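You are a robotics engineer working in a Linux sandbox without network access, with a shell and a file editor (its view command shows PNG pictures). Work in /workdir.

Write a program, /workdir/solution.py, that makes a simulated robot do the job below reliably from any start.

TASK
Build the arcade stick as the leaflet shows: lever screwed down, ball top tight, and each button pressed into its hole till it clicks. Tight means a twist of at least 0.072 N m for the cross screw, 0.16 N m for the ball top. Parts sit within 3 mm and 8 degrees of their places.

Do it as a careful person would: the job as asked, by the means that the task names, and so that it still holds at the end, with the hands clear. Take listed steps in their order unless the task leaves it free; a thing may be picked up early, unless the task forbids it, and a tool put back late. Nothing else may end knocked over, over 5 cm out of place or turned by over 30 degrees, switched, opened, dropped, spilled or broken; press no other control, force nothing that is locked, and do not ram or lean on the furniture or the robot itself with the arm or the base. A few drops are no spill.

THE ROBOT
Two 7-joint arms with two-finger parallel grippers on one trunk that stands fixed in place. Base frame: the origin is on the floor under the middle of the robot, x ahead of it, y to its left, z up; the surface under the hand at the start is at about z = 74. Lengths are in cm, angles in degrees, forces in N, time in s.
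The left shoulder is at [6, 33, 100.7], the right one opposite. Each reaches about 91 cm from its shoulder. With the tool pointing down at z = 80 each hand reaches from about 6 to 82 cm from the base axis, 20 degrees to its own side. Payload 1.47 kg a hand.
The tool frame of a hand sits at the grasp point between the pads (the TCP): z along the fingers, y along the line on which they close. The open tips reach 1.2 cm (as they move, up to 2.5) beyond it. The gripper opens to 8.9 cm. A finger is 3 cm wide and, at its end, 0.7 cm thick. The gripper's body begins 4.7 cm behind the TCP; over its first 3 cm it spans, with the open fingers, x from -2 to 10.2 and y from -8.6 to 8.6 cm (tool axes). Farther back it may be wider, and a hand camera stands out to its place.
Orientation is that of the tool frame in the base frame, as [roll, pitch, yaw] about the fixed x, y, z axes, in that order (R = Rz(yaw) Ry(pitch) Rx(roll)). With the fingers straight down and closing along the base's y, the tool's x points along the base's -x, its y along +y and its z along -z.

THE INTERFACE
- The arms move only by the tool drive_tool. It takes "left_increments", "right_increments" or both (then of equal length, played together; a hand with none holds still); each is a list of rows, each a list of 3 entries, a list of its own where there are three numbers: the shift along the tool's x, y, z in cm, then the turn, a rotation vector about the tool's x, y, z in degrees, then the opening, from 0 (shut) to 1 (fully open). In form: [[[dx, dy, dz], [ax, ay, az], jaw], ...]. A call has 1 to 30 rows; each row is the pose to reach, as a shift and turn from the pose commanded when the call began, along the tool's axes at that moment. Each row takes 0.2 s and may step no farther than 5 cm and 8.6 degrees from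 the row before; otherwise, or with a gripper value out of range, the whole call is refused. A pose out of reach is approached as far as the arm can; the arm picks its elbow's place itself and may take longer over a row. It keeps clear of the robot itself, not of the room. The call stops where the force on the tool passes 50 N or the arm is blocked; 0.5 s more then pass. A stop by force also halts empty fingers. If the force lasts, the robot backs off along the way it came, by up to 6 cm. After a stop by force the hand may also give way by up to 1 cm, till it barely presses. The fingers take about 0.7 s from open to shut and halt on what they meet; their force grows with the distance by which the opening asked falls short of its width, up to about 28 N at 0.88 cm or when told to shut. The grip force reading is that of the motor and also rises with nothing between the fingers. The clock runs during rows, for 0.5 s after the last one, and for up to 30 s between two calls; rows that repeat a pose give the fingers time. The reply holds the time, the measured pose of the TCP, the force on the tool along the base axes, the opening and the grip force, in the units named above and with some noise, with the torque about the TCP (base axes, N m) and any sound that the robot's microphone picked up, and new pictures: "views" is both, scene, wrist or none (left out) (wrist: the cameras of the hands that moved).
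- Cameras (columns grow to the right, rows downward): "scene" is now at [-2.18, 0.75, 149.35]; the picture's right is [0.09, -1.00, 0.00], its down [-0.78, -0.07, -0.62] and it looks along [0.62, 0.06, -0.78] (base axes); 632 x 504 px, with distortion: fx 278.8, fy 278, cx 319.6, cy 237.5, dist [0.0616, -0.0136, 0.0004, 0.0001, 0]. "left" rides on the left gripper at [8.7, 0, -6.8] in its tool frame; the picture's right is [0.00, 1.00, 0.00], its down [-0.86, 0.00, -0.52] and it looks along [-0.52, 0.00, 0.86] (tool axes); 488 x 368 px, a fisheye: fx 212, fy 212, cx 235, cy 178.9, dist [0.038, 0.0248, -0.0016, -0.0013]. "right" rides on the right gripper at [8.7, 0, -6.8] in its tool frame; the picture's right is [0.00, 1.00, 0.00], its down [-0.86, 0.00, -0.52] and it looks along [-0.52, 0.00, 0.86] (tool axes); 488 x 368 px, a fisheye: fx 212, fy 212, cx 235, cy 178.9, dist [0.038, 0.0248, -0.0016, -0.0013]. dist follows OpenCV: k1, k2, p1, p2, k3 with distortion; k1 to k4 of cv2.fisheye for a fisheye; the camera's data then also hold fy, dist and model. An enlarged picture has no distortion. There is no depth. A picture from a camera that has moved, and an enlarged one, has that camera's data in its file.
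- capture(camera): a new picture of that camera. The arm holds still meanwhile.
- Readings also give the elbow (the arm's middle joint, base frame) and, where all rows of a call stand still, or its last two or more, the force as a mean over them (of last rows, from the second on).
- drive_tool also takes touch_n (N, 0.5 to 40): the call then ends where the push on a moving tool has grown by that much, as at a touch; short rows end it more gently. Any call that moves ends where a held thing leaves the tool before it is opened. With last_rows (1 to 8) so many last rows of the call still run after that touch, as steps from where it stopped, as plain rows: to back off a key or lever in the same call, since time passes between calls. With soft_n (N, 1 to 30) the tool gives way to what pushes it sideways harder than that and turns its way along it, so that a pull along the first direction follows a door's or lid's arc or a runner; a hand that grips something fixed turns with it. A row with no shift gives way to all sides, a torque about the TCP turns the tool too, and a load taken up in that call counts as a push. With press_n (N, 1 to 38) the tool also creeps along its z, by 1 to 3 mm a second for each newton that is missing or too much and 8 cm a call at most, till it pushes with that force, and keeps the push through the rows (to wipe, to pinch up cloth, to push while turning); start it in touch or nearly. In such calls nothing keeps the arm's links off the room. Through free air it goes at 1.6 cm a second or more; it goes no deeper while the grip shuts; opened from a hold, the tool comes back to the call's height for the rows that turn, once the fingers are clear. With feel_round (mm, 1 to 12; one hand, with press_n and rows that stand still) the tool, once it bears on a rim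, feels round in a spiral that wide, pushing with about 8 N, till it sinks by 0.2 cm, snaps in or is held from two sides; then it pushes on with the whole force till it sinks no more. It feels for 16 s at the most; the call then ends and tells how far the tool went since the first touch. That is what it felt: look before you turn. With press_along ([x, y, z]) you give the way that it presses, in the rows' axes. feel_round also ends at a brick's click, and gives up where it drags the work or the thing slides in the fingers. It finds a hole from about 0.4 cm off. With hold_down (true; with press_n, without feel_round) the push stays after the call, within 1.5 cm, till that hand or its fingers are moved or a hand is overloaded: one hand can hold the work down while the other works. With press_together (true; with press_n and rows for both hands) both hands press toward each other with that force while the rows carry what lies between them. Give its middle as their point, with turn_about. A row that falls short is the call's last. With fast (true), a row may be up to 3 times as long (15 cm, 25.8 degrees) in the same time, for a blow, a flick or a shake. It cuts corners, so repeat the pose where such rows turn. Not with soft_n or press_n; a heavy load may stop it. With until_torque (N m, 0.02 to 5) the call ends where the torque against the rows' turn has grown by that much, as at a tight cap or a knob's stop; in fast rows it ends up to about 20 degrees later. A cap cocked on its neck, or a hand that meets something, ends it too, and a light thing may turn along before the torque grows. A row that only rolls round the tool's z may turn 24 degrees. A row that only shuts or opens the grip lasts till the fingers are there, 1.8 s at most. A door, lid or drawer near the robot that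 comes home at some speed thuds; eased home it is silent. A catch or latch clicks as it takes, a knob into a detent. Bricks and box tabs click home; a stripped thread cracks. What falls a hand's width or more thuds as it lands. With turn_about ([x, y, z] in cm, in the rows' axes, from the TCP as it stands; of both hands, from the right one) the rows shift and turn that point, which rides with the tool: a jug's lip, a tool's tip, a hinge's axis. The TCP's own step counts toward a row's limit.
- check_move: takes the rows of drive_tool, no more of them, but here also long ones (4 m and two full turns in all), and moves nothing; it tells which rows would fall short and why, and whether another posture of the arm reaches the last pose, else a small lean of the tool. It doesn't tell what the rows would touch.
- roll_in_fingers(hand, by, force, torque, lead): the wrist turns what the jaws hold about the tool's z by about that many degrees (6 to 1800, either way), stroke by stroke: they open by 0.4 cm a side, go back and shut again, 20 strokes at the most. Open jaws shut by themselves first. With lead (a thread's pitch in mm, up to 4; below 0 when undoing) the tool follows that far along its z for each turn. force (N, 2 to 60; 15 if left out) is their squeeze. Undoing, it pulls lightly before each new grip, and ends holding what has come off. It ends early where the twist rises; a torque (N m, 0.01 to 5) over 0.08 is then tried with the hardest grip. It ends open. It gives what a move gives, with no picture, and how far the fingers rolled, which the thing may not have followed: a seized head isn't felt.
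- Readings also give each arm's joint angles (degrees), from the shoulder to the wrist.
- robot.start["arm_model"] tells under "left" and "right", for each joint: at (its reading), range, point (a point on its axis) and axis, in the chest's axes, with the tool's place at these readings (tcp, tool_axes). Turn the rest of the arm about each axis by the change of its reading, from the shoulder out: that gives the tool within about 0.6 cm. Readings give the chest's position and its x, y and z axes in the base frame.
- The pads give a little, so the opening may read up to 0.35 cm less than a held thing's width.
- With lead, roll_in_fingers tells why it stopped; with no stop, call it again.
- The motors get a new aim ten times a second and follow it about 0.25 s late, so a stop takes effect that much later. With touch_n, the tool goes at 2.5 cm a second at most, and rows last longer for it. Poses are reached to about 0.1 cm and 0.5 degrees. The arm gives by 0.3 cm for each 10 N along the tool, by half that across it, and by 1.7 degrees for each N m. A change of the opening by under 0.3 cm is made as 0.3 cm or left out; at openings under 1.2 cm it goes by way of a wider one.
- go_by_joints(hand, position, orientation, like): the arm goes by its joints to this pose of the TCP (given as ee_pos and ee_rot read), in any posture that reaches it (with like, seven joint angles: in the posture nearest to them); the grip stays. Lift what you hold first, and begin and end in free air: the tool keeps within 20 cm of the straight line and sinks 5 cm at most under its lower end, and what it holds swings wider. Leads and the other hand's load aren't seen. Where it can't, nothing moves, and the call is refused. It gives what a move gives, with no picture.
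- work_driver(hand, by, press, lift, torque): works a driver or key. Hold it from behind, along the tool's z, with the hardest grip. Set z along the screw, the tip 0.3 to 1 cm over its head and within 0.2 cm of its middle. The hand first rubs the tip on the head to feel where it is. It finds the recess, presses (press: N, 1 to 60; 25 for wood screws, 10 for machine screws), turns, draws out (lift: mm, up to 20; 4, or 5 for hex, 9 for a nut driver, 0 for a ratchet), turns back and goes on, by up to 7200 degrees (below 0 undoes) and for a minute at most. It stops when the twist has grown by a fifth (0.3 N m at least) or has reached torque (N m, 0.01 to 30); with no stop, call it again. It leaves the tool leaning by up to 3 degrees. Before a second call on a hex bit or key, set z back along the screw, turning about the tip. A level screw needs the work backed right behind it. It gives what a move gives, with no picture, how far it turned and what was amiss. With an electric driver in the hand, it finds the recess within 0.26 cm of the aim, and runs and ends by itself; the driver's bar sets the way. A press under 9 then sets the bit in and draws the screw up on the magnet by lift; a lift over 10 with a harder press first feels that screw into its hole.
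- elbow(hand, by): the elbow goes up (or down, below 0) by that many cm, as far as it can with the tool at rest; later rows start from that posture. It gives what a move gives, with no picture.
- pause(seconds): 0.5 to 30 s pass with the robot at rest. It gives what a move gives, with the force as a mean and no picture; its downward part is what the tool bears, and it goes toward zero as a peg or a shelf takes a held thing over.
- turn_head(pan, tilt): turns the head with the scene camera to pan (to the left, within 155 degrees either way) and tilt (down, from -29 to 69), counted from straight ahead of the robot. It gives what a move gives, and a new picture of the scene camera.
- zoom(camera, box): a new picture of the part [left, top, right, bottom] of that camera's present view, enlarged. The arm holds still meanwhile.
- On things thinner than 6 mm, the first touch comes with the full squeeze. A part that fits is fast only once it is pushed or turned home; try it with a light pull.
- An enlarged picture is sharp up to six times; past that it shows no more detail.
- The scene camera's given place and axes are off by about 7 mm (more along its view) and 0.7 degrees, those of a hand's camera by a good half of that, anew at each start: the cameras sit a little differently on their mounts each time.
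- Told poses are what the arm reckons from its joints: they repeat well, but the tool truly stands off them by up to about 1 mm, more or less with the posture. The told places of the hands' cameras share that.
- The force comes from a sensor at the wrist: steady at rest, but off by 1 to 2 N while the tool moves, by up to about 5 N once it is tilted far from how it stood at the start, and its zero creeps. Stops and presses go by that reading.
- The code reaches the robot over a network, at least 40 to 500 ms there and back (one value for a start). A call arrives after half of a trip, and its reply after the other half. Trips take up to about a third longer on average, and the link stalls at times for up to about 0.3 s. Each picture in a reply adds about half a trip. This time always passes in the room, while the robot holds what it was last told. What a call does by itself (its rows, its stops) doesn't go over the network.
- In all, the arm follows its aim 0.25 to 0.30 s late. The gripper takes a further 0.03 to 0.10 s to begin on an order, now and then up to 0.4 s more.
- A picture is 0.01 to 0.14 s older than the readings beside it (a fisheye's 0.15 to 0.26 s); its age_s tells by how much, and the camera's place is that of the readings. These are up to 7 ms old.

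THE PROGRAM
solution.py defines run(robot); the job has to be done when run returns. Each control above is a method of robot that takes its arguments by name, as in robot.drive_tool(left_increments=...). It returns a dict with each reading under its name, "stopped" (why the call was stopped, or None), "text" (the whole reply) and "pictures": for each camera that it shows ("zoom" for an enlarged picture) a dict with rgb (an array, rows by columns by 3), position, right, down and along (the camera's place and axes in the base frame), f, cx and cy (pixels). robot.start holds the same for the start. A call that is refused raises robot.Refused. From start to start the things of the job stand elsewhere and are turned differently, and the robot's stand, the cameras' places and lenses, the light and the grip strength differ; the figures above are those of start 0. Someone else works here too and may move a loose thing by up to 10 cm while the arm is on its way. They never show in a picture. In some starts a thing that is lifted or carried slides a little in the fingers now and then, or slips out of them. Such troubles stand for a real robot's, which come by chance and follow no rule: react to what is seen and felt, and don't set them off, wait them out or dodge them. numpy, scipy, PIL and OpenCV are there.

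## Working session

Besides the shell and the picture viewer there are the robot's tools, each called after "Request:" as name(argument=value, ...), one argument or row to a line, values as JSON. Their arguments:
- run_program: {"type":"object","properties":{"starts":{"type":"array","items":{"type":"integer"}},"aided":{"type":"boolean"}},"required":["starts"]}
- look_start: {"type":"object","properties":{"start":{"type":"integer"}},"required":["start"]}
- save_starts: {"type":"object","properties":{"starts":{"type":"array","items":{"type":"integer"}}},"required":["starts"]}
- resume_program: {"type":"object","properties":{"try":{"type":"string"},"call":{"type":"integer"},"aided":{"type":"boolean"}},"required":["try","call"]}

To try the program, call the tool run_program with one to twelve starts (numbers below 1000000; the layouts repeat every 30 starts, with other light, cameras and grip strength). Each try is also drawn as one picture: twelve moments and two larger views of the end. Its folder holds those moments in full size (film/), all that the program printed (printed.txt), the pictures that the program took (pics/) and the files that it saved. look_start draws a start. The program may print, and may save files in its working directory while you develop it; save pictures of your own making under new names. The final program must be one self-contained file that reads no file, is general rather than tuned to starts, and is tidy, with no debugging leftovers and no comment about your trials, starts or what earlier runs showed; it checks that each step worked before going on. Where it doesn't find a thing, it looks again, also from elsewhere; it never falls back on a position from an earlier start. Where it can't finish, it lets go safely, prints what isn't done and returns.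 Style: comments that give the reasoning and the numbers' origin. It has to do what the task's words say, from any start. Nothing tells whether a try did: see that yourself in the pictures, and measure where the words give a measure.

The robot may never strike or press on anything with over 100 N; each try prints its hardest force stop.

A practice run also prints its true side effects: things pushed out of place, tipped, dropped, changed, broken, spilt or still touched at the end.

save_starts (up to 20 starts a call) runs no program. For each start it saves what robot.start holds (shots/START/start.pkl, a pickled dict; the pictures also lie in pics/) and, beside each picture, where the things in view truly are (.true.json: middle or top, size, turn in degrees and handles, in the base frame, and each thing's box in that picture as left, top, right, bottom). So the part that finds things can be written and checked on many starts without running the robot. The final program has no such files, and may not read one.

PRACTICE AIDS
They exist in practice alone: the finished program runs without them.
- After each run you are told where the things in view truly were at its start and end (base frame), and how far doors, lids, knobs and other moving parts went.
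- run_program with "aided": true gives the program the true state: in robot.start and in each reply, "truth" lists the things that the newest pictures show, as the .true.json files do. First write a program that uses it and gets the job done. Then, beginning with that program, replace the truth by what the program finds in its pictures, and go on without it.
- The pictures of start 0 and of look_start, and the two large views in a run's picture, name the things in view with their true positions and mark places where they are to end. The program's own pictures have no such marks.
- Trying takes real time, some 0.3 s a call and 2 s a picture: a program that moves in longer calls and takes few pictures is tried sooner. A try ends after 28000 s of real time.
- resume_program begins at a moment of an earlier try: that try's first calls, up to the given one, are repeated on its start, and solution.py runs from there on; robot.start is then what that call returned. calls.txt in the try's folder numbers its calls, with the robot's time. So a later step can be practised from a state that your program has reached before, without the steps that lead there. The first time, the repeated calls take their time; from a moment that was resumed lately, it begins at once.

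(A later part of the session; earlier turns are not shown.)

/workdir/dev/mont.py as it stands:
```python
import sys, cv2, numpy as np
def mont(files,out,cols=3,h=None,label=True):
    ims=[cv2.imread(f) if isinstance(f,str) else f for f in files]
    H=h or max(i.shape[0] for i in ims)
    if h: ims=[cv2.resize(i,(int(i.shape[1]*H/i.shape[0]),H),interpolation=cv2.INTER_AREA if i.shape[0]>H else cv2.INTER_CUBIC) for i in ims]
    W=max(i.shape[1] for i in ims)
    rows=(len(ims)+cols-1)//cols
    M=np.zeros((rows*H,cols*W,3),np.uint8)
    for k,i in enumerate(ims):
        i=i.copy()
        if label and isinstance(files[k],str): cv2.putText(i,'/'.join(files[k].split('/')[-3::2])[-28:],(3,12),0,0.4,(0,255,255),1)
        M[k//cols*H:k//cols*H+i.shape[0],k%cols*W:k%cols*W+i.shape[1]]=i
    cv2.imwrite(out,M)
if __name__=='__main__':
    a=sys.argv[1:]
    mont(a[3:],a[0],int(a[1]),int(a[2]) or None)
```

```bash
    'lever': Grip(2.75 * UP, tip_reach(PLATE_WIDTH) * UP, 5.8, PLATE_WIDTH, (90, 270), rise=6.5),
    'driver': Grip(19.6 * UP, (0, 0, 0), 6.2, DRIVER_SIDE, (90, 270), rise=8.5),
    'washer': Grip(-0.1 * UP, RIM_HOLD, 5.0, 3.7, ALL_ROUND, (0, 10, 20, 30)),
    'ball': Grip((0, 0, 0), 1.5 * UP, 5.0, 3.36, ALL_ROUND, rise=4.5),
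    **{name: Grip(0.15 * UP, HEAD_HOLD, 2.2, 0.88, (0,)) for name in SCREWS},
    **{name: button_grip(name, (0, 10, 20, 30, 40)) for name in BUTTON_HOLES}}
# ... and the freer ones by which they can be fetched to where those are possible.
ASKEW = np.arange(-45, 46, 15)
MOVING_GRIPS = {
    'lever': Grip(5.6 * UP, (-0.4, 0, 1.8), 2.6, 0.9, ALL_ROUND, FAR_LEANS),
    'washer': FITTING_GRIPS['washer'],
    'ball': Grip((0, 0, 0), (-0.2, 0, 1.9), 5.0, 3.36, ALL_ROUND, FAR_LEANS, rise=4.5),
    **{name: Grip(0.15 * UP, HEAD_HOLD, 2.4, 0.88, np.r_[ASKEW, ASKEW + 180], FAR_LEANS, costs=np.tile(np.abs(ASKEW) / 30, 2))
       for name in SCREWS},
    **{name: button_grip(name, FAR_LEANS) for name in BUTTON_HOLES}}


def merits(hand, positions, tools, width, rise, load=NOTHING, skip=()):
    """How good each of these working poses is, with the way down to it; minus infinity if it can't be had."""
    # The fingertips may be meant to touch down, so the pose itself is judged 0.45 higher.
    clear = np.minimum(hand.rate(positions + 0.45 * UP, tools, width, skip=skip),
                       hand.rate(positions + rise * UP, tools, width, load, skip) - 0.5)
    away = (positions - hand.arm.shoulder)[:, :2]
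    outward = (unit(away) * unit(tools[:, :2, 0])).sum(1)
    stretch = np.maximum(np.linalg.norm(away, axis=1) - 55, 0)
    return np.where(clear > 0.3, np.minimum(clear, 1.5) + 0.3 * outward - 0.02 * stretch, -np.inf)


class Targets:
    """Poses at any of which a part may be let go, coming down from `rise` above; each may have a bonus."""

    def __init__(self, origins, axes, rise, bonus=0.0):
        self.origins, self.axes, self.rise, self.bonus = np.broadcast_to(origins, (len(axes), 3)), axes, rise, bonus

    def merits(self, hand, held):
        return self.bonus + merits(hand, *held.tool_poses(self.origins, self.axes), held.grip.opening, self.rise,
                                   held.spheres(), [held.name])

    def approach(self, hand):
        """Carries the held part over the best of the poses, and returns that."""
        merit = self.merits(hand, hand.held)
        for k in np.argsort(-merit)[:6]:
            if merit[k] > -np.inf and hand.travel(*hand.held.tool_poses(self.origins[k] + self.rise * UP, self.axes[k])):
                return self.origins[k], self.axes[k]
        raise Failed(f'the {hand.held.name} cannot be carried to its place')


def best_way(bench, name, grip, targets):
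    """The hand, lean and facing by which a part is best taken and brought to a target; None if there is none."""
    origin, axes = bench.pose(name)
    best, way = -np.inf, None
    for hand in bench.hands:
        for lean in grip.leans:
            positions, tools = grip.poses(origin, axes, lean)
            taking = merits(hand, positions, tools, grip.opening, grip.rise, skip=[name]) - grip.costs - abs(lean) / 40
            k = taking.argmax()
            if taking[k] > -np.inf:
                held = Held(name, grip, (origin - positions[k]) @ tools[k], tools[k].T @ axes)
                merit = taking[k] + targets.merits(hand, held).max()
                if merit > best:
                    best, way = merit, (hand, lean, k)
    return way


def close_on(bench, name, grip, hand, lean, k):
    """Looks at a thing once more, comes down round it and shuts the fingers on it."""
    def pose(rise):
        positions, tools = grip.poses(*bench.pose(name), lean)
        return positions[k] + rise * UP, tools[k]

    from_above = bench.in_sight(hand.camera.eyes(*pose(grip.rise))[None], name)[0]
    if not from_above and bench.peer(hand, name):
        bench.sight(hand, name)
    hand.opening = grip.opening
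    hand.go(*pose(grip.rise))
    if from_above:
        bench.sight(hand, name, focus=pose(-2)[0] if name == 'case' else None)
    hand.move(*pose(grip.rise - 0.5))
    # The fingers must stand on the table to get a screw; the table's height is known to 0.1.
    position, tool = pose(-0.15 if name in SCREWS else 0)
    hand.lower(position, tool, slowly=0.5 if name in SCREWS else 0.1, touch_n=3 if name in SCREWS else 5)
    if hand.position[2] - position[2] > 0.45:
        raise Failed(f'the fingers met something on the way down to the {name}')
    if abs(hand.set_opening(0) - grip.width) > 0.33:
        hand.set_opening(grip.opening)
        raise Failed(f'the fingers did not get hold of the {name}')


def take(bench, name, grip, hand, lean, k):
    close_on(bench, name, grip, hand, lean, k)
    origin, axes = bench.pose(name)
    origin, axes = hand.to_tool(origin), hand.axes.T @ axes
    origin[1] -= (origin + axes @ grip.point)[1]        # the fingers have centred it
    hand.held = Held(name, grip, origin, axes)
    bench.forget(name)
    if hand.shift(grip.rise * UP, step=1.0) or abs(hand.width - grip.width) > 0.4:
        raise Failed(f'the {name} did not come up with the hand')
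    return hand


def let_go(hand, rise):
    """Opens just enough to free the part, and goes straight up."""
    hand.set_opening(hand.width + 0.9)
    hand.held = None
    hand.shift(rise * UP, step=1.0)


def resting_places(bench, name, user):
    """Targets for a part on free spots of the table where the hand `user` can take it upright."""
    kind = KINDS[name]
    spots = np.array([(x, y, TABLE) for x in range(36, 67, 3) for y in range(-36, 37, 3)], float)
    # The taller a thing is, the more room the hand needs beside it.
    free = np.min([block.level_distance(spots) - 0.3 * (block.top - TABLE) for block in bench.room.blocks([name])], 0)
    reach = np.linalg.norm((spots - user.arm.shoulder)[:, :2], axis=1)
    bonus = np.where((free > kind.size + 1) & (reach > 33) & (reach < 62), np.minimum(free - kind.size, 7) / 3, -np.inf)
    bonus -= 0.02 * np.abs(reach - 50)
    origins, axes, bonuses = [], [], []
    for _ in range(8):
        spot, outward = spots[bonus.argmax()], bearing(spots[bonus.argmax()] - user.arm.shoulder)
        # A screw is taken facing its head, and the wrist can't face the shoulder.
        for yaw in range(-120, 121, 30) if name in SCREWS else range(0, 360, 30):
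            pose = lying_screw(spot, outward + yaw) if name in SCREWS else (at_height(spot, kind.z), tipped(yaw, 0))
            for column, value in zip((origins, axes, bonuses), (*pose, bonus.max())):
                column.append(value)
        bonus[np.linalg.norm(spots - spot, axis=1) < 8] = -np.inf
    return Targets(np.array(origins), np.array(axes), 4.0, np.array(bonuses))


def set_down(bench, hand, targets):
    held = hand.held
    origin, axes = targets.approach(hand)
    position, tool = held.tool_poses(origin - 0.3 * UP, axes)
    hand.lower(position, tool, slowly=1.0, touch_n=3)
    if hand.position[2] - position[2] > 1.2:
        hand.shift(targets.rise * UP)
        raise Failed(f'the spot for the {held.name} is not free')
    let_go(hand, held.grip.rise)
    bench.put(held.name, origin, axes)


def shunt(bench, name, user):
    """Moves a part to a free spot within the upright reach of the hand `user`."""
    targets = resting_places(bench, name, user)
    way = best_way(bench, name, MOVING_GRIPS[name], targets)
    if way is None:
        raise Failed(f'neither hand can get at the {name}')
    hand = take(bench, name, MOVING_GRIPS[name], *way)
    set_down(bench, hand, targets)
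    if name in SCREWS:
        bench.inspect_screw(name, bench.middle(name))


def fetch(bench, name, targets):
    """Takes a part by its fitting grip, moving it first if that can't be done where it lies. Returns the hand."""
    for _ in range(3):
        way = best_way(bench, name, FITTING_GRIPS[name], targets)
        if way:
            return take(bench, name, FITTING_GRIPS[name], *way)
        if name not in MOVING_GRIPS:
            break
        shunt(bench, name, bench.nearer_hand(targets.origins[0]))
    raise Failed(f'the {name} cannot be taken so that it reaches its place')


# ---------------------------------------------------------------- putting one thing into another

class Mating:
    """How a part goes in: its leading point `tip` is taken `depth` past the mouth, and is in from `enough` on.

    The mouth is looked at with the tip `up` above it and `back` from the camera, clear of the line of sight.
    """

    def __init__(self, tip, depth, enough, up, back, yaws=ALL_ROUND):
        self.tip, self.depth, self.enough, self.up, self.back, self.yaws = tip * UP, depth, enough, up, back, yaws

    def targets(self, mouth, axes):
        return Targets(mouth - self.depth * UP - self.tip, turn(np.outer(self.yaws, UP)) @ axes, self.depth + 2.5)


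# Where to try after a miss, along and across the fingers: the cameras are least sure along them.
NUDGES = 0.1 * np.array([(0, 0), (0, 0), (1, 0), (-1, 0), (0, 0.8), (0, -0.8), (2, 0), (-2, 0)])


def line_up(bench, hand, mating, mouth, aim):
    """Looks at the held part and at the mouth. Returns the tool's pose that puts the tip into the mouth."""
    held, (point, axes) = hand.held, mouth()
    _, target = mating.targets(point, axes).approach(hand)
    yaw = target @ axes.T
    bench.sight_held(hand)
    position, tool = held.tool_poses(point - mating.tip, target)
    if not hand.travel(position + mating.up * UP - mating.back * heading(bearing(tool[:, 0])), tool):
        hand.go(position + 2.5 * UP, tool)
    point, axes = aim()
    return held.tool_poses(point - mating.tip, yaw @ axes)


def insert(bench, hand, mating, mouth, aim):
    """Lowers the held part into place. mouth() gives the mouth's pose as it is known, aim() after a new look."""
    for nudge in NUDGES:
        position, tool = line_up(bench, hand, mating, mouth, aim)
        position = position + nudge @ [heading(bearing(tool[:, 0]) + a) for a in (0, 90)]
        hand.move(position + max(hand.position[2] - position[2], 0.6) * UP, tool)
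        hand.move(position + 0.45 * UP, tool, step=0.7)
        hand.lower(position - mating.depth * UP, tool, slowly=mating.depth + 0.33, touch_n=4)
        if position[2] - hand.position[2] > mating.enough:
            return
        hand.move(at_height(hand.position, position[2] + 2.5))
    raise Failed(f'the {hand.held.name} would not go in')
E
cat > p7_steps.py <<'E'


# ---------------------------------------------------------------- bringing the case within reach

# The driver stands on the left, and with it in its hand the left arm reaches 66 from its shoulder.
# Pressing a button takes an upright hand, which reaches 72. A little is kept in hand on both.
DRIVING_REACH, PRESSING_REACH = 64.5, 69.5
DRIVER_BERTH = 14       # the hand, turning the ball, sweeps 12 round the lever

# The case is pinched between a side of the square hole and the wall next to it, 1.6 deep.
PINCHES = ([Grip((-8, y, 0), (tip_reach(FULL_OPEN) - 1.6) * UP, FULL_OPEN, 7.26, (0, 180), (0, 8)) for y in (-5.37, 5.37)]
           + [Grip((-12.12, 0, 0), (tip_reach(6.4) - 1.6) * UP, 6.4, 4.76, (90, 270), (0, 8))])


def reach_to_spare(bench, origins, axes):
    """By how much all the work on the case would lie within reach, for each of these places of it."""
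    def gaps(points, place):
        return np.linalg.norm((origins[:, None] + np.array(points) @ axes.T - place)[..., :2], axis=2)

    holes = [hole for hole, _ in BUTTON_HOLES.values()]
    nearer = np.minimum(*(gaps(holes, hand.arm.shoulder) for hand in bench.hands))
    return np.min([DRIVING_REACH - gaps(SCREW_HOLES, bench.left.arm.shoulder).max(1), PRESSING_REACH - nearer.max(1),
                   gaps([SQUARE_HOLE], bench.middle('block'))[:, 0] - DRIVER_BERTH], 0)


def best_pinch(bench, shift, skip):
    """The grip, hand, lean and facing by which the case is best slid by `shift`; None if there is none."""
    best, way = -np.inf, None
    for grip in PINCHES:
        for hand in bench.hands:
            for lean in grip.leans:
                positions, tools = grip.poses(*bench.pose('case'), lean)
                merit = np.min([merits(hand, positions + share * shift, tools, grip.opening, grip.rise, skip=['case', *skip])
                                for share in np.linspace(0, 1, 4)], 0) - lean / 8 + 0.1 * grip.width
                if merit.max() > best:
                    best, way = merit.max(), (grip, hand, lean, merit.argmax())
    return way


def plan_slide(bench):
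    """The least slide that brings the case within reach, and the loose parts that lie in its way."""
    origin, axes = bench.pose('case')
    rim = rectangle(origin, CASE_LENGTH, CASE_WIDTH, axes, 14)[:, 0]
    rim = np.vstack([rim, origin + (np.array([(1, 1), (1, -1), (-1, 1), (-1, -1)]) * [CASE_LENGTH / 2, CASE_WIDTH / 2]) @ axes[:, :2].T])
    shifts = np.array([(x, y, 0) for x in range(-30, 7) for y in range(-20, 21)], float)
    shifts = shifts[(reach_to_spare(bench, origin + shifts, axes) > 1.5) & (shifts[:, 0] + rim[:, 0].min() > 30)]
    swept = rim + np.linspace(0, 1, 12)[:, None, None, None] * shifts[:, None]
    cost, in_way = np.linalg.norm(shifts, axis=1), {}
    for name, blocks in bench.room.items():
        if name != 'case':
            gaps = np.min([block.level_distance(swept).min(2) for block in blocks], 0)
            in_way[name] = gaps.min(0) < np.minimum(2.5, gaps[0] - 0.3)
            cost = cost + np.where(in_way[name], 10 if name in MOVING_GRIPS else np.inf, 0)     # a part to move costs as much as 10 cm
    for k in np.argsort(cost)[:12]:
        names = [name for name in in_way if in_way[name][k]]
        if cost[k] < np.inf and best_pinch(bench, shifts[k], names):
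            return shifts[k], names
    return None, []


def bring_case_within_reach(bench):
    for _ in range(3):
        origin, axes = bench.pose('case')
        if reach_to_spare(bench, origin[None], axes)[0] > 0:
            return
        shift, in_way = plan_slide(bench)
        if shift is None:
            return      # the margins are generous, so the work may still go where the case is
        for name in in_way:
            bench.room['path'] = [Block(origin + share * shift, TABLE, CASE_LENGTH, CASE_WIDTH, bearing(axes[:, 0]), 1.5)
                                  for share in np.linspace(0, 1, 5)]
            try:
                shunt(bench, name, bench.nearer_hand(bench.middle(name) + bench.seat(name)[0]))
            finally:
                del bench.room['path']
        way = best_pinch(bench, shift, ())
        if way is None:
            raise Failed('the case cannot be taken hold of')
        grip, hand = way[:2]
        close_on(bench, 'case', *way)
        start = hand.position
        hand.shift(shift, step=0.7)
        origin, axes = bench.pose('case')
        bench.put('case', origin + (hand.position - start) * [1, 1, 0], axes)
        hand.set_opening(grip.opening)
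        hand.shift(8 * UP * (level_gap(hand.position, hand.arm.shoulder) < 66) + 4 * UP)
        bench.sight(hand, 'case', span=2.5, focus=bench.seat('lever')[0] + 3 * UP)


# ---------------------------------------------------------------- the leaflet's steps

def on_case(bench, hand, point):
    """The two functions that `insert` needs for a mouth at this point of the case's frame."""
    def mouth():
        origin, axes = bench.pose('case')
        return origin + axes @ point, axes

    def aim():
        bench.sight(hand, 'case', focus=at_height(mouth()[0], CASE_TOP))
        return mouth()
    return mouth, aim


def fit_part(bench, name, mating, point):
    """Fetches a part and lowers it into the mouth at this point of the case. Returns the hand, still shut."""
    origin, axes = bench.pose('case')
    hand = fetch(bench, name, mating.targets(origin + axes @ point, axes))
    insert(bench, hand, mating, *on_case(bench, hand, point))
    return hand


def leave_seated(bench, hand, most):
    """Lets a part go, and checks that it has dropped to within `most` of its seat."""
    name, rise = hand.held.name, hand.held.grip.rise
    let_go(hand, rise)
    hand.set_opening(FULL_OPEN)
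    if bench.height_over_seat(hand, name, most) is None:
        raise Failed(f'the {name} has not dropped into its place')
    bench.placed.append(name)
    bench.put(name, *bench.seat(name))


def fit_lever(bench):
    # The fingertips stand out 0.25 under the plate, so the lever drops by that much.
    hand = fit_part(bench, 'lever', Mating(0, 2.75, 2.0, up=2.5, back=4, yaws=(0, 180)), SQUARE_HOLE)
    leave_seated(bench, hand, most=0.2)


def stand_screw_up(bench, hand):
    """Swings a screw from across the fingers to along them, by leaning its shank on a wall of the case.

    The head stays 0.7 above the case's edge and a shank's radius outside it, while the hand turns from
    a lean of 50 degrees to upright. The screw turns between the pads at about 4 N.
    """
    origin, axes = bench.pose('case')
    walls = [(np.array([side * CASE_LENGTH / 2, along, 0]), 90 - 90 * side) for side in (-1, 1) for along in range(-6, 7, 3)]
    walls += [(np.array([along, side * CASE_WIDTH / 2, 0]), 90 * side) for side in (-1, 1) for along in range(-12, 13, 3)]

    def pose(wall, lean, out, up):
        (point, angle), (origin, axes) = wall, bench.pose('case')
        tool = tool_axes(bearing(axes[:, 0]) + angle, lean)
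        return origin + axes @ (point + out * heading(angle)) + up * UP - tool @ head, tool

    head = hand.held.origin + hand.held.axes @ hand.held.grip.point
    merit = np.min([merits(hand, *map(np.array, zip(*(pose(wall, lean, 1.5, 0.7) for wall in walls))), hand.width, 3, skip=['case'])
                    for lean in (50, 25, 0)], 0)
    merit -= 0.01 * np.array([level_gap(pose(wall, 0, 0, 0)[0], hand.position) for wall in walls])
    wall = next((walls[k] for k in np.argsort(-merit)[:6] if merit[k] > -np.inf and hand.travel(*pose(walls[k], 50, 2.5, 3.5))), None)
    if wall is None:
        raise Failed('no wall of the case is free to stand the screw up on')
    bench.sight(hand, 'case', focus=origin + axes @ (0.6 * wall[0]))
    for gap in (0.25, 0.12, 0):
        bench.sight_held(hand)
        held = hand.held
        head, slant = held.origin + held.axes @ held.grip.point, math.degrees(math.atan2(held.axes[0, 2], -held.axes[2, 2]))
        if slant < 28:
            return
        lean = min(50, slant - 15)
        hand.move(*pose(wall, lean, 1.6, 2), about=head)
        hand.move(*pose(wall, lean, 1.6, 0.7))
        hand.move(*pose(wall, lean, gap + 0.15, 0.7), step=0.3)
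        hand.move(*pose(wall, 0, gap, 0.7), about=head)
        hand.move(*pose(wall, 0, 1.5, 0.7))
        hand.move(*pose(wall, 0, 1.5, 3.5))
        swing = turn([0, slant - 15, 0])
        held.origin, held.axes = head + swing.T @ (held.origin - head), swing.T @ held.axes
    raise Failed('the screw would not stand up in the fingers')


def place_screw(bench, name):
    point, (origin, axes) = SEATS[name], bench.pose('case')
    # The screw ends up about 15 degrees from the fingers' line, so it is planned for as if still 65 from upright.
    slanted = np.array([tipped(yaw, 65) for yaw in ALL_ROUND])
    hand = fetch(bench, name, Targets(origin + axes @ point + 0.8 * UP, slanted, 3.5))
    stand_screw_up(bench, hand)
    mouth, sight_case = on_case(bench, hand, point)

    def aim():
        hole, axes = sight_case()
        view = hand.camera.look(hole, 1.5)
        _, hole, _ = search(view, PLATE_HOLE, [(hole, axes)], 0.25, 0.02)
        hole, _, share = settle([view], PLATE_HOLE, hole, axes, 0.1 * LEVEL, [], (0.05, 0.03))
        return (hole, axes) if share > LEAST_SHARE else mouth()

    insert(bench, hand, Mating(-SCREW_LENGTH, 0.75, 0.14, up=1.6, back=0.8), mouth, aim)
    leave_seated(bench, hand, most=0.9)


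def drive_screw(bench, name):
    # A screw that stands loose in its hole has the top of its head 0.95 above the plate.
    mating, point = Mating(0, 0, 0, up=1.6, back=0.8, yaws=range(0, 360, 30)), SEATS[name] + 0.95 * UP
    origin, axes = bench.pose('case')
    hand = bench.left if bench.left.held else bench.right if bench.right.held else fetch(
        bench, 'driver', mating.targets(origin + axes @ point, axes))
    for nudge in 2.5 * NUDGES[1:6]:
        position, tool = line_up(bench, hand, mating, *on_case(bench, hand, point))
        position = position + nudge @ [heading(bearing(tool[:, 0]) + a) for a in (0, 90)]
        hand.move(position + 1.2 * UP, tool)
        hand.move(position + 0.7 * UP, tool)
        # The driver's own clutch lets go at 0.3 N m or more, well over the 0.072 that are asked for.
        reply = hand.read(bench.robot.work_driver(hand=hand.name, by=7200, press=12, lift=4))
        sunk = position[2] - hand.position[2]
        hand.move(at_height(hand.position, position[2] + 2.5), tool)
        # Driven home, the head is 0.5 lower, and the bit sits 0.25 deep in it.
        if 'twist' in str(reply['stopped']) and sunk > 0.5:
            return
    raise Failed(f'the {name} could not be driven home')


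def put_driver_back(bench):
    for hand in bench.hands:
        if hand.held and hand.held.name == 'driver':
            def mouth():
                origin, axes = bench.pose('block')
                return origin + BLOCK_HEIGHT * UP, axes

            def aim():
                bench.sight(hand, 'block')
                return mouth()

            depth = TABLE + BLOCK_HEIGHT - DRIVER_TIP
            insert(bench, hand, Mating(0, depth + 0.1, depth - 0.5, up=2.5, back=2.5, yaws=(0, 180)), mouth, aim)
            pose = hand.held.pose(hand)
            let_go(hand, 7)
            bench.put('driver', *pose)


SHAFT_TOP = SEATS['lever'] + LEVER_HEIGHT * UP


def fit_washer(bench):
    # It is let go 1.3 above its seat, where leaning fingers still clear the screws' heads.
    hand = fit_part(bench, 'washer', Mating(-0.2, 2.4, 1.5, up=2, back=3), SHAFT_TOP)
    leave_seated(bench, hand, most=0.2)


def fit_ball(bench):
    # The ball's flat lies 1.6 under its middle, and the thread begins 0.45 inside that.
    hand = fit_part(bench, 'ball', Mating(-1.6, 0.7, 0.28, up=2, back=3), SHAFT_TOP)
    hand.held = None
    bench.placed.append('ball')
    bench.put('ball', *bench.seat('ball'))
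    for _ in range(4):
        # 0.16 N m are asked for; the rest covers the error of the wrist's sensor.
        reply = hand.read(bench.robot.roll_in_fingers(hand=hand.name, by=1800, force=15, torque=0.25, lead=1.0))
        if 'twist' in str(reply['stopped']):
            break
    hand.set_opening(5)
    hand.shift(4.5 * UP)
    if 'twist' not in str(reply['stopped']) or bench.height_over_seat(hand, 'ball', 0.2) is None:
        raise Failed('the ball top did not screw down')


def place_button(bench, name):
    # It is let go with the fingertips 0.9 above the case, over the caps of its neighbours.
    hand = fit_part(bench, name, Mating(0, 1.0, 0.6, up=2, back=3), BUTTON_HOLES[name][0])
    leave_seated(bench, hand, most=0.5)


def press_button(bench, name):
    cap = bench.seat(name)[0] + BUTTON_HEIGHT * UP
    tools = np.array([tool_axes(facing) for facing in ALL_ROUND])
    positions = np.tile(cap + tip_reach(0) * UP, (len(tools), 1))
    options = [(merit - 0.02 * level_gap(hand.position, cap), hand, tool)
               for hand in bench.hands for merit, tool in zip(merits(hand, positions, tools, 0, 3), tools)]
    merit, hand, tool = max(options, key=lambda option: option[0])
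    if merit == -np.inf:
        raise Failed(f'the {name} button is out of reach')
    hand.opening, hand.heard = 0, ''
    hand.go(positions[0] + 3 * UP, tool)
    hand.lower(positions[0] - 0.5 * UP, tool, slowly=1.2, touch_n=4)
    # Push fits take up to about 35 N; the arm gives 0.3 cm for 10 N, so the last steps add 4 N each.
    for force in (15, 26, 33, 38, None, None):
        if 'snap' in hand.heard or 'click' in hand.heard:
            break
        if force:
            hand.hold(6, press_n=force)
        elif hand.force[2] < 42:
            hand.shift(-0.12 * UP)
    hand.shift(3 * UP)
    if 'snap' not in hand.heard and 'click' not in hand.heard:
        raise Failed(f'the {name} button did not click')


# ---------------------------------------------------------------- the whole job

def free_hands(bench):
    """After a mishap: backs off, and puts away whatever is still held."""
    for hand in bench.hands:
        if hand.position[2] < 100:
            hand.shift(4 * UP, touch_n=10)
        if hand.held and abs(hand.width - hand.held.grip.width) > 0.5:
            hand.held = None
        if hand.held and hand.held.name == 'driver':
            put_driver_back(bench)
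        elif hand.held:
            set_down(bench, hand, resting_places(bench, hand.held.name, hand))


def persist(bench, step, *arguments):
    """Does a step. After a mishap it frees the hands, looks the table over again and starts the step anew."""
    mishap = None
    for _ in range(6):
        try:
            if mishap:
                try:
                    free_hands(bench)
                except Failed:
                    bench.survey()
                    free_hands(bench)
                if step != Bench.survey:
                    bench.survey()
            return step(bench, *arguments)
        except Failed as failure:
            mishap = failure
            print(f'Setback: {mishap}.')
    raise mishap


def run(robot):
    bench = Bench(robot)
    steps = [('find the parts', Bench.survey), ('bring the case within reach', bring_case_within_reach),
             ('set the lever in', fit_lever)]
    steps += [(f'set the {name} in', place_screw, name) for name in SCREWS]
    steps += [(f'drive the {name}', drive_screw, name) for name in SCREWS]
    steps += [('put the driver back', put_driver_back), ('put the washer on', fit_washer), ('screw the ball top on', fit_ball)]
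    for name in BUTTON_HOLES:
        steps += [(f'set the {name} button in', place_button, name), (f'press the {name} button home', press_button, name)]
    try:
        while steps:
            persist(bench, *steps[0][1:])
            steps.pop(0)
        print('The arcade stick is built.')
    except Failed:
        print('Not done: ' + '; '.join(step[0] for step in steps) + '.')
        try:
            free_hands(bench)
        except Failed as failure:
            print(f'Still in the hand: {failure}.')
    for hand in bench.hands:
        hand.rest()
E
cat > t_dev.py <<'E'


# ================= dev instrumentation (never in the final file)
import pickle, time, traceback, os, functools
np.set_printoptions(precision=2, suppress=True, linewidth=170)
TRUTH = {}; DEV = dict(n=0, calls=0, bench=None, clock=0, last=None, t0=time.time())
TN = {'case':'arcade stick case','block':'tool block','rack':'screw holder','washer':'dust washer','lever':'joystick lever','ball':'ball top','driver':'electric cross screwdriver',**{n:n+' push button' for n in BUTTON_HOLES}}
TC = {'case':(0.15,0,-2.6),'block':(0,0,3.5),'rack':(0,0,1.65),'washer':(0,0,-.1),'lever':(0,0,3.7),'ball':(0,0,0),'driver':(0,0,15.3),**{n:(0,0,1.57) for n in BUTTON_HOLES},**{n:(0,0,-.48) for n in SCREWS}}
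def note(reply):
    t = reply.get('truth') or []
    t = t['things'] if isinstance(t, dict) else t
    for x in t:
        if x['name'] != 'cross screw': TRUTH[x['name']] = x
    if t: TRUTH['screws'] = [x for x in t if x['name'] == 'cross screw'] or TRUTH.get('screws', [])
    DEV['clock'] = reply.get('clock', DEV['clock'])
    return reply
def err(name, o, A):
    c = o + A @ TC[name]
    x = min(TRUTH.get('screws', []), key=lambda s: np.linalg.norm(c - s['centre']), default=None) if name in SCREWS else TRUTH.get(TN[name])
    if not x: return f'at {c}'
    s = f"err {c - x['centre']} tilt {math.degrees(math.acos(min(1, A[2,2]))):.1f}/{x.get('tilt')}"
    if name == 'driver' and 'electric cross screwdriver shaft' in TRUTH: s += f" tip {o - TRUTH['electric cross screwdriver shaft']['pivot']}"
    if KINDS[name].period and name not in SCREWS: s += f" yaw {wrap(bearing(A[:,0]) - x['yaw'], KINDS[name].period):.1f}"
    return s
def log(*a): print(f"[{DEV['calls']} {DEV['clock']:.0f}s]", *a)
class Spy:
    def __init__(self, robot): self._r = robot; self.start = robot.start; self.Refused = robot.Refused
    def __getattr__(self, k):
        f = getattr(self._r, k)
        def g(**kw):
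            r = note(f(**kw)); DEV['calls'] += 1
            st = r.get('stopped')
            if k in ('work_driver', 'roll_in_fingers'): log(k, '|', st, '|', r.get('heard'), r.get('turned'), '|', [l for l in r['text'].split('\n') if not l.startswith(('clock','left_','right_','chest','head','heard','stopped','turned'))])
            elif r.get('heard') or (st and 'as much as was asked' not in st): log('!!', k, st, r.get('heard'))
            return r
        return g
_settle = settle
def settle(views, solid, origin, axes, *a, **k):
    r = _settle(views, solid, origin, axes, *a, **k); DEV['last'] = (views, solid, r, origin); return r
def mark(tag):
    views, solid, (o, A, q), o0 = DEV['last']
    for v in views[:2]:
        im = np.ascontiguousarray(v.rgb.astype(np.uint8)[:, :, ::-1]); out, seen, _ = solid.outline(o, A, v, True)
        for p in v.project(out[seen, 0]):
            if np.abs(p).max() < 5000: cv2.circle(im, tuple(np.round(p * 16).astype(int)), 14, (0, 255, 0), -1, cv2.LINE_AA, 4)
        DEV['n'] += 1; name = f"{DEV['n']:03d}_{tag.replace(' ', '')}"
        cv2.imwrite(f'm{name}.jpg', im)
        d = dict(v.__dict__); d['rgb'] = d['rgb'].astype(np.uint8)
        pickle.dump((d, o, A, o0, dict(TRUTH)), open(f'v{name}.pkl', 'wb'))
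    return f"#{DEV['n']} q {q:.2f}"
def after(owner, fname, fn):
    f = getattr(owner, fname) if owner else globals()[fname]
    @functools.wraps(f)
    def g(*a, **k):
        r = None
        try:
            r = f(*a, **k); return r
        finally:
            try: fn(r, *a, **k)
            except Exception as e: print('log error', fname, repr(e))
    setattr(owner, fname, g) if owner else globals().__setitem__(fname, g)
after(Bench, 'sight', lambda r, b, h, n, *a, **k: log(' sight', h.name[0], n, mark('sight_' + n), err(n, *DEV['last'][2][:2])))
after(Bench, 'sight_held', lambda r, b, h: log(' held', h.held.name, mark('held_' + h.held.name), 'hold', h.held.origin + h.held.axes @ h.held.grip.point, 'z', h.held.axes[:, 2], err(h.held.name, *DEV['last'][2][:2])))
after(Bench, 'height_over_seat', lambda r, b, h, n, m: log(' seat', n, r if r is None else round(r, 2), mark('seat_' + n), err(n, *DEV['last'][2][:2])))
after(Bench, 'inspect_screw', lambda r, b, n, p: log(' screw', p, n in b.poses, mark('screw'), err(n, *DEV['last'][2][:2])))
def _surveyed(r, b):
    bad = []
    for n in KINDS:
        x = TRUTH.get(TN.get(n))
        if n not in b.poses: bad.append(n + ' MISSING')
        elif x and level_gap(b.poses[n][0], x['centre']) > .7: bad.append(n + ' ' + err(n, *b.poses[n]))
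    log(' survey', bad)
after(Bench, 'survey', _surveyed)
after(None, 'close_on', lambda r, b, n, g, h, lean, k: log(' grip', n, h.name[0], 'lean', lean, 'reach', round(level_gap(h.position, h.arm.shoulder)), 'w', h.width, 'at', h.position))
after(None, 'plan_slide', lambda r, b: log(' slide', r))
after(None, 'set_down', lambda r, b, h, t: log(' set down', h.position))
after(Hand, 'lower', lambda r, h, p, A, **k: (r or h.held) and log('  lower', 'touch' if r else 'free', 'off', h.position - p, 'F', h.force))
_persist = persist
def persist(bench, step, *a):
    DEV['bench'] = bench
    log('STEP', step.__name__, *a, f"(real {time.time() - DEV['t0']:.0f})")
    state = dict(poses=bench.poses, room={k: [b.__dict__ for b in v] for k, v in bench.room.items() if k == 'leaflet'}, placed=bench.placed, surveys=bench.surveys, calls=DEV['calls'],
                 hands=[(h.opening, h.camera.error, h.camera.mount, h.held and (h.held.name, h.held.origin, h.held.axes)) for h in bench.hands],
                 start={k: v for k, v in bench.robot.start.items() if k in ('arm_model', 'chest position')},
                 lens={k: {a: (b if a != 'rgb' else np.zeros(b.shape[:2] + (0,))) for a, b in p.items()} for k, p in bench.robot.start['pictures'].items()})
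    DEV['step'] = DEV.get('step', -1) + 1
    pickle.dump(state, open(f"s{DEV['step']:02d}.pkl", 'wb'))
    if DEV['step'] < RESUME[0]: return
    if DEV['step'] >= STOP_AT: raise SystemExit
    return _persist(bench, step, *a)
RESUME = (0, None); STOP_AT = 99
_run = run; _init = Bench.__init__
def _revive(self, robot):
    st = RESUME[1]
    if st:
        now = robot.pause(seconds=.5); robot.start = {**now, **st['start'], 'pictures': st['lens']}; DEV['calls'] = st['calls'] + 1
    _init(self, robot)
    if st:
        self.placed, self.surveys = st['placed'], st['surveys']
        for n, p in st['poses'].items(): self.put(n, *p)
        self.room['leaflet'] = [Block.__new__(Block) for d in st['room']['leaflet']]
        for b, d in zip(self.room['leaflet'], st['room']['leaflet']): b.__dict__.update(d)
        for h, (op, e, m, held) in zip(self.hands, st['hands']):
            h.opening, h.camera.error, h.camera.mount = op, e, m
            h.held = held and Held(held[0], FITTING_GRIPS[held[0]], *held[1:])
Bench.__init__ = _revive
def run(robot):
    note(robot.start)
    try: _run(Spy(robot))
    except SystemExit: pass
    except Exception: print(traceback.format_exc())
    log('END', f"real {time.time() - DEV['t0']:.0f}")
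E
cat > dev.sh <<'E'
#!/bin/bash
# dev.sh [run_dir step [stop]] -> solution.py with instrumentation; prints the call to resume from
cd /workdir/dev; cat p?_*.py t_dev.py > /workdir/solution.py
if [ -n "$1" ]; then python3 - "$@" <<'P'
import sys,pickle,base64,glob
d=glob.glob(f'/workdir/runs/{sys.argv[1]}*')[0]; k=int(sys.argv[2]); b=open(f'{d}/s{k:02d}.pkl','rb').read()
open('/workdir/solution.py','a').write(f"import base64\nRESUME=({k},pickle.loads(base64.b64decode({base64.b64encode(b)!r})))\nSTOP_AT={sys.argv[3] if len(sys.argv)>3 else 99}\n")
print(d,'call',pickle.loads(b)['calls'])
P
fi
[ -f extra.py ] && cat extra.py >> /workdir/solution.py
python3 -m py_compile /workdir/solution.py && python3 -m pyflakes /workdir/solution.py 2>/dev/null | grep undefined; echo built
E
chmod +x dev.sh; ./dev.sh; sed -i "s/v.rgb=v.rgb.astype(np.float32); return v/v.rgb=v.rgb.astype(np.float32); v.load=d.get('load',NOTHING); return v/" lib.py
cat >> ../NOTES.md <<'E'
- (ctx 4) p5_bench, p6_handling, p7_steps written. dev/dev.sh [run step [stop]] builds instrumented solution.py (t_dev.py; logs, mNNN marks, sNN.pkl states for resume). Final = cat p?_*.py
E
```

```text
built
```

Request:
run_program(
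  starts=[61],
  aided=true,
)

```text
start 61: the program ran to its end; ended at 1147 s after 597 calls; force stops 0; side effects: none; picture: runs/025_start61/film.png
truly, at the start (base frame, cm): arcade stick case middle [48.1, 11.7, 76.6], turned -100.0 degrees; joystick lever middle [69.7, 12.2, 77.7], turned 155.0 degrees; dust washer middle [77.9, 33.6, 76.9], turned -77.0 degrees; ball top middle [75.6, 46.8, 75.7], turned -118.0 degrees; pink push button middle [70.0, 0.9, 75.6], turned 74.0 degrees; white push button middle [79.2, -12.1, 75.6], turned -159.0 degrees; green push button middle [58.8, -30.3, 75.6], turned 168.0 degrees; blue push button middle [61.9, -14.4, 75.6], turned 21.0 degrees; red push button middle [49.6, -23.2, 75.6], turned 162.0 degrees; grey push button middle [73.4, -4.5, 75.6], turned 170.0 degrees; orange push button middle [78.6, 13.1, 75.6], turned -114.0 degrees; yellow push button middle [69.3, -19.6, 75.6], turned 121.0 degrees; electric cross screwdriver middle [46.0, 41.4, 89.9], turned -122.0 degrees; way bar (green end pushed in: it drives in; red: o middle [45.6, 41.7, 84.8], slid to 0.5 (shut -0.5, open 0.5); electric cross screwdriver shaft middle [46.1, 41.4, 79.5], turned to -0.0 degrees (shut 0.0, open 360.0); tool block middle [46.1, 41.4, 77.5], turned -122.0 degrees
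truly, at the end (base frame, cm): arcade stick case middle [48.1, 11.7, 76.6], turned -100.0 degrees; joystick lever middle [49.6, 19.7, 79.9], turned 79.0 degrees; dust washer middle [77.9, 33.6, 76.9], turned -77.0 degrees; cross screw middle [63.0, 36.4, 74.3], turned -121.0 degrees; cross screw middle [36.2, -12.0, 74.3], turned 178.0 degrees; ball top middle [75.6, 46.8, 75.7], turned -118.0 degrees; pink push button middle [70.0, 0.9, 75.6], turned 74.0 degrees; white push button middle [79.2, -12.1, 75.6], turned -159.0 degrees; green push button middle [58.8, -30.3, 75.6], turned 168.0 degrees; blue push button middle [61.9, -14.4, 75.6], turned 21.0 degrees; red push button middle [49.6, -23.2, 75.6], turned 162.0 degrees; grey push button middle [73.4, -4.5, 75.6], turned 170.0 degrees; orange push button middle [78.6, 13.1, 75.6], turned -114.0 degrees; yellow push button middle [69.3, -19.6, 75.6], turned 121.0 degrees; electric cross screwdriver middle [46.0, 41.4, 89.9], turned -122.0 degrees; way bar (green end pushed in: it drives in; red: o middle [45.6, 41.7, 84.8], slid to 0.5 (shut -0.5, open 0.5)
truly, parts that move: way bar (green end pushed in: it drives in; red: o slides from -5 (shut) to 5 (open) mm: 5 at the start, 5 to 5 on the way, 5 at the end; electric cross screwdriver shaft turns from 0 (shut) to 360 (open) degrees: -0 at the start, -0 to -0 on the way, -0 at the end
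60 510s]  sight l case #27 q 0.25 err [-0.25 -0.06  0.  ] tilt 0.0/0 yaw 1.6
Setback: the case is not where it was.
[263 520s]   lower touch off [-0.06  0.28  0.29] F [0.1 0.1 0.3]
[265 523s]  set down [64.66 36.34 80.52]
[305 582s]  sight l driver #28 q 0.82 err [-0.05  0.06  0.  ] tilt 0.0/0 tip [-0.15  0.06  0.  ] yaw 0.2
[311 606s]  screw [63.12 36.22 74.35] True #30 q 0.44 err [-0.05 -0.08  0.06] tilt 80.0/80
[319 629s]  screw [ 36.79 -12.82  74.35] True #32 q 0.49 err [-0.04  0.    0.02] tilt 80.0/80
[345 666s]  survey ['case MISSING']
Setback: the case is nowhere to be seen.
[378 717s]  sight l driver #33 q 0.87 err [-0.07  0.06  0.01] tilt 0.0/0 tip [-0.17  0.06  0.01] yaw 0.3
[384 739s]  screw [63.18 36.2  74.35] True #35 q 0.36 err [-0.03 -0.12  0.04] tilt 80.0/80
[390 752s]  screw [42.2  26.91 74.35] False #37 q 0.06 err [-20.45  -9.38   0.07] tilt 80.0/80
[398 774s]  screw [ 36.3  -11.84  74.35] True #39 q 0.50 err [0.02 0.01 0.06] tilt 80.0/80
[430 822s]  survey ['case MISSING']
Setback: the case is nowhere to be seen.
[469 885s]  sight l driver #40 q 0.81 err [-0.04  0.06  0.03] tilt 0.0/0 tip [-0.14  0.06  0.03] yaw 0.1
[475 910s]  screw [63.16 36.29 74.35] True #42 q 0.37 err [-0.03 -0.16  0.06] tilt 80.0/80
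[483 934s]  screw [ 36.76 -12.76  74.35] True #44 q 0.45 err [0.07 0.04 0.11] tilt 80.0/80
[510 973s]  survey ['case MISSING']
Setback: the case is nowhere to be seen.
[543 1027s]  sight l driver #45 q 0.87 err [-0.06  0.07 -0.  ] tilt 0.0/0 tip [-0.16  0.07 -0.  ] yaw 0.5
[549 1050s]  screw [63.08 36.21 74.35] True #47 q 0.37 err [ 0.01 -0.12  0.07] tilt 80.0/80
[555 1064s]  screw [61.4  25.53 74.35] False #49 q 0.00 err [ -1.73 -11.49   0.07] tilt 80.0/80
[564 1089s]  screw [ 36.3  -11.94  74.35] True #51 q 0.47 err [ 0.01 -0.    0.04] tilt 80.0/80
[596 1137s]  survey ['case MISSING']
Setback: the case is nowhere to be seen.
Not done: set the first screw in; set the second screw in; drive the first screw; drive the second screw; put the driver back; put the washer on; screw the ball top on; set the white button in; press the white button home; set the grey button in; press the grey button home; set the red button in; press the red button home; set the yellow button in; press the yellow button home; set the green button in; press the green button home; set the blue button in; press the blue button home; set the orange button in; press the orange button home; set the pink button in; press the pink button home.
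[597 1147s] END real 1143
```

```bash
cd /workdir/runs/025_start61; head -60 printed.txt | cut -c1-200; ls m*.jpg | head -30 | tr '\n' ' '
```

```text
[0 0s] STEP survey (real 0)
[77 135s]  sight l driver #1 q 0.71 err [-0.06  0.04  0.02] tilt 0.0/0 tip [-0.16  0.04  0.02] yaw 0.6
[83 156s]  screw [63.58 26.5  74.35] True #3 q 0.50 err [-0.02 -0.02  0.05] tilt 80.0/80
[89 168s]  screw [63.08  0.5  74.35] True #5 q 0.49 err [-0.05 -0.05  0.06] tilt 80.0/80
[89 168s]  survey ['lever err [4.62 3.73 0.  ] tilt 0.0/0 yaw 0.1']
[89 168s] STEP bring_case_within_reach (real 144)
[89 168s] STEP fit_lever (real 144)
[92 176s]  sight l lever #6 q 0.21 err [ 4.15  2.8  -0.  ] tilt 0.0/0 yaw 8.0
[92 176s]  grip lever l lean 0 reach 67 w 5.79 at [69.8  12.18 85.68]
Setback: the lever is not where it was.
[133 239s]  sight l driver #7 q 0.80 err [-0.06  0.06  0.01] tilt 0.0/0 tip [-0.16  0.06  0.01] yaw 0.4
[139 262s]  screw [63.48 26.43 74.35] True #9 q 0.49 err [-0.02 -0.07  0.08] tilt 80.0/80
[145 274s]  screw [62.98  0.53 74.35] True #11 q 0.50 err [-0.06 -0.04  0.02] tilt 80.0/80
[145 274s]  survey []
[148 282s]  sight l lever #12 q 0.87 err [ 0.03 -0.06  0.03] tilt 0.0/0 yaw -0.4
[151 289s]  grip lever l lean 0 reach 64 w 4.42 at [65.11  8.39 79.19]
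[155 296s]  held lever #13 q 0.84 hold [-0.06 -0.01  2.39] z [ 0.01  0.   -1.  ] err [-0.05 -0.03  0.07] tilt 0.6/0 yaw -0.1
[158 298s]  sight l case #14 q 0.92 err [-0.1  -0.01 -0.02] tilt 0.0/0 yaw -0.2
[161 307s]   lower free off [ 0.05 -0.02  0.07] F [-0.2  0.1 -1.5]
[166 313s]  seat lever 0.05 #15 q 0.79 err [-0.09 -0.03  0.03] tilt 0.0/0 yaw 0.8
[166 313s] STEP place_screw first screw (real 269)
[169 317s]  sight l first screw #16 q 0.67 err [-0.06 -0.05  0.07] tilt 80.0/80
[172 323s]  grip first screw l lean 0 reach 58 w 0.9 at [64.09 26.73 76.5 ]
[175 333s]   lower touch off [-0.06  0.04  0.31] F [0.1 0.1 0.3]
[177 336s]  set down [ 36.51 -11.89  80.48]
[185 355s]  screw [ 35.99 -12.    74.37] True #18 q 0.43 err [ 0.   -0.08  0.02] tilt 80.0/80
[189 368s]  sight l first screw #19 q 0.68 err [0.   0.03 0.01] tilt 80.0/80
[191 372s]   lower touch off [-0.01  0.03  0.17] F [0.4 0.4 0. ]
[192 373s]  grip first screw l lean 0 reach 53 w 0.93 at [ 34.34 -11.89  76.53]
[196 381s]  sight l case #20 q 0.00 err [-0.12 -0.   -0.02] tilt 0.0/0 yaw -8.2
Setback: the case is not where it was.
[199 391s]   lower touch off [ 0.06 -0.03  0.24] F [0.2 0.1 0.1]
[201 394s]  set down [ 37.04 -13.44  80.49]
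[235 447s]  sight l driver #21 q 0.84 err [-0.06  0.05  0.  ] tilt 0.0/0 tip [-0.16  0.05  0.  ] yaw 0.2
[241 465s]  screw [63.09  0.57 74.35] True #23 q 0.49 err [-0.05 -0.02  0.05] tilt 80.0/80
[249 486s]  screw [ 36.4  -12.05  74.35] True #25 q 0.49 err [0.02 0.01 0.04] tilt 80.0/80
[249 486s]  survey []
[253 498s]  sight l first screw #26 q 0.60 err [-0.09 -0.02  0.07] tilt 80.0/80
[255 502s]   lower touch off [-0.05 -0.02  0.1 ] F [0.1 0.1 0.1]
[256 504s]  grip first screw l lean 0 reach 67 w 0.9 at [63.49 -0.93 76.52]
[260 510s]  sight l case #27 q 0.25 err [-0.25 -0.06  0.  ] tilt 0.0/0 yaw 1.6
Setback: the case is not where it was.
[263 520s]   lower touch off [-0.06  0.28  0.29] F [0.1 0.1 0.3]
[265 523s]  set down [64.66 36.34 80.52]
[305 582s]  sight l driver #28 q 0.82 err [-0.05  0.06  0.  ] tilt 0.0/0 tip [-0.15  0.06  0.  ] yaw 0.2
[311 606s]  screw [63.12 36.22 74.35] True #30 q 0.44 err [-0.05 -0.08  0.06] tilt 80.0/80
[319 629s]  screw [ 36.79 -12.82  74.35] True #32 q 0.49 err [-0.04  0.    0.02] tilt 80.0/80
[345 666s]  survey ['case MISSING']
Setback: the case is nowhere to be seen.
[378 717s]  sight l driver #33 q 0.87 err [-0.07  0.06  0.01] tilt 0.0/0 tip [-0.17  0.06  0.01] yaw 0.3
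[384 739s]  screw [63.18 36.2  74.35] True #35 q 0.36 err [-0.03 -0.12  0.04] tilt 80.0/80
[390 752s]  screw [42.2  26.91 74.35] False #37 q 0.06 err [-20.45  -9.38   0.07] tilt 80.0/80
[398 774s]  screw [ 36.3  -11.84  74.35] True #39 q 0.50 err [0.02 0.01 0.06] tilt 80.0/80
[430 822s]  survey ['case MISSING']
Setback: the case is nowhere to be seen.
[469 885s]  sight l driver #40 q 0.81 err [-0.04  0.06  0.03] tilt 0.0/0 tip [-0.14  0.06  0.03] yaw 0.1
[475 910s]  screw [63.16 36.29 74.35] True #42 q 0.37 err [-0.03 -0.16  0.06] tilt 80.0/80
[483 934s]  screw [ 36.76 -12.76  74.35] True #44 q 0.45 err [0.07 0.04 0.11] tilt 80.0/80
[510 973s]  survey ['case MISSING']
Setback: the case is nowhere to be seen.
m001_sight_driver.jpg m002_screw.jpg m003_screw.jpg m004_screw.jpg m005_screw.jpg m006_sight_lever.jpg m007_sight_driver.jpg m008_screw.jpg m009_screw.jpg m010_screw.jpg m011_screw.jpg m012_sight_lever.jpg m013_held_lever.jpg m014_sight_case.jpg m015_seat_lever.jpg m016_sight_firstscrew.jpg m017_screw.jpg m018_screw.jpg m019_sight_firstscrew.jpg m020_sight_case.jpg m021_sight_driver.jpg m022_screw.jpg m023_screw.jpg m024_screw.jpg m025_screw.jpg m026_sight_firstscrew.jpg m027_sight_case.jpg m028_sight_driver.jpg m029_screw.jpg m030_screw.jpg 
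```

```bash
cd /workdir/runs; for d in 024_start3[6-9] 024_start4[0-7]; do stat -c '%y %n' $d/data.pkl | cut -c12-19,36-; done | tr '\n' ' '; cd 025_start61; python3 ../../dev/mont.py /tmp/a.png 5 320 m001* m002* m012* m013* m014* m015* m016* m019* m020* m027*
```

```text
07:21:31 024_start36/data.pkl 07:21:37 024_start37/data.pkl 07:21:25 024_start38/data.pkl 07:20:52 024_start39/data.pkl 07:20:51 024_start40/data.pkl 07:21:09 024_start41/data.pkl 07:20:49 024_start42/data.pkl 07:21:24 024_start43/data.pkl 07:21:32 024_start44/data.pkl 07:21:19 024_start45/data.pkl 07:20:50 024_start46/data.pkl 07:21:24 024_start47/data.pkl 
```

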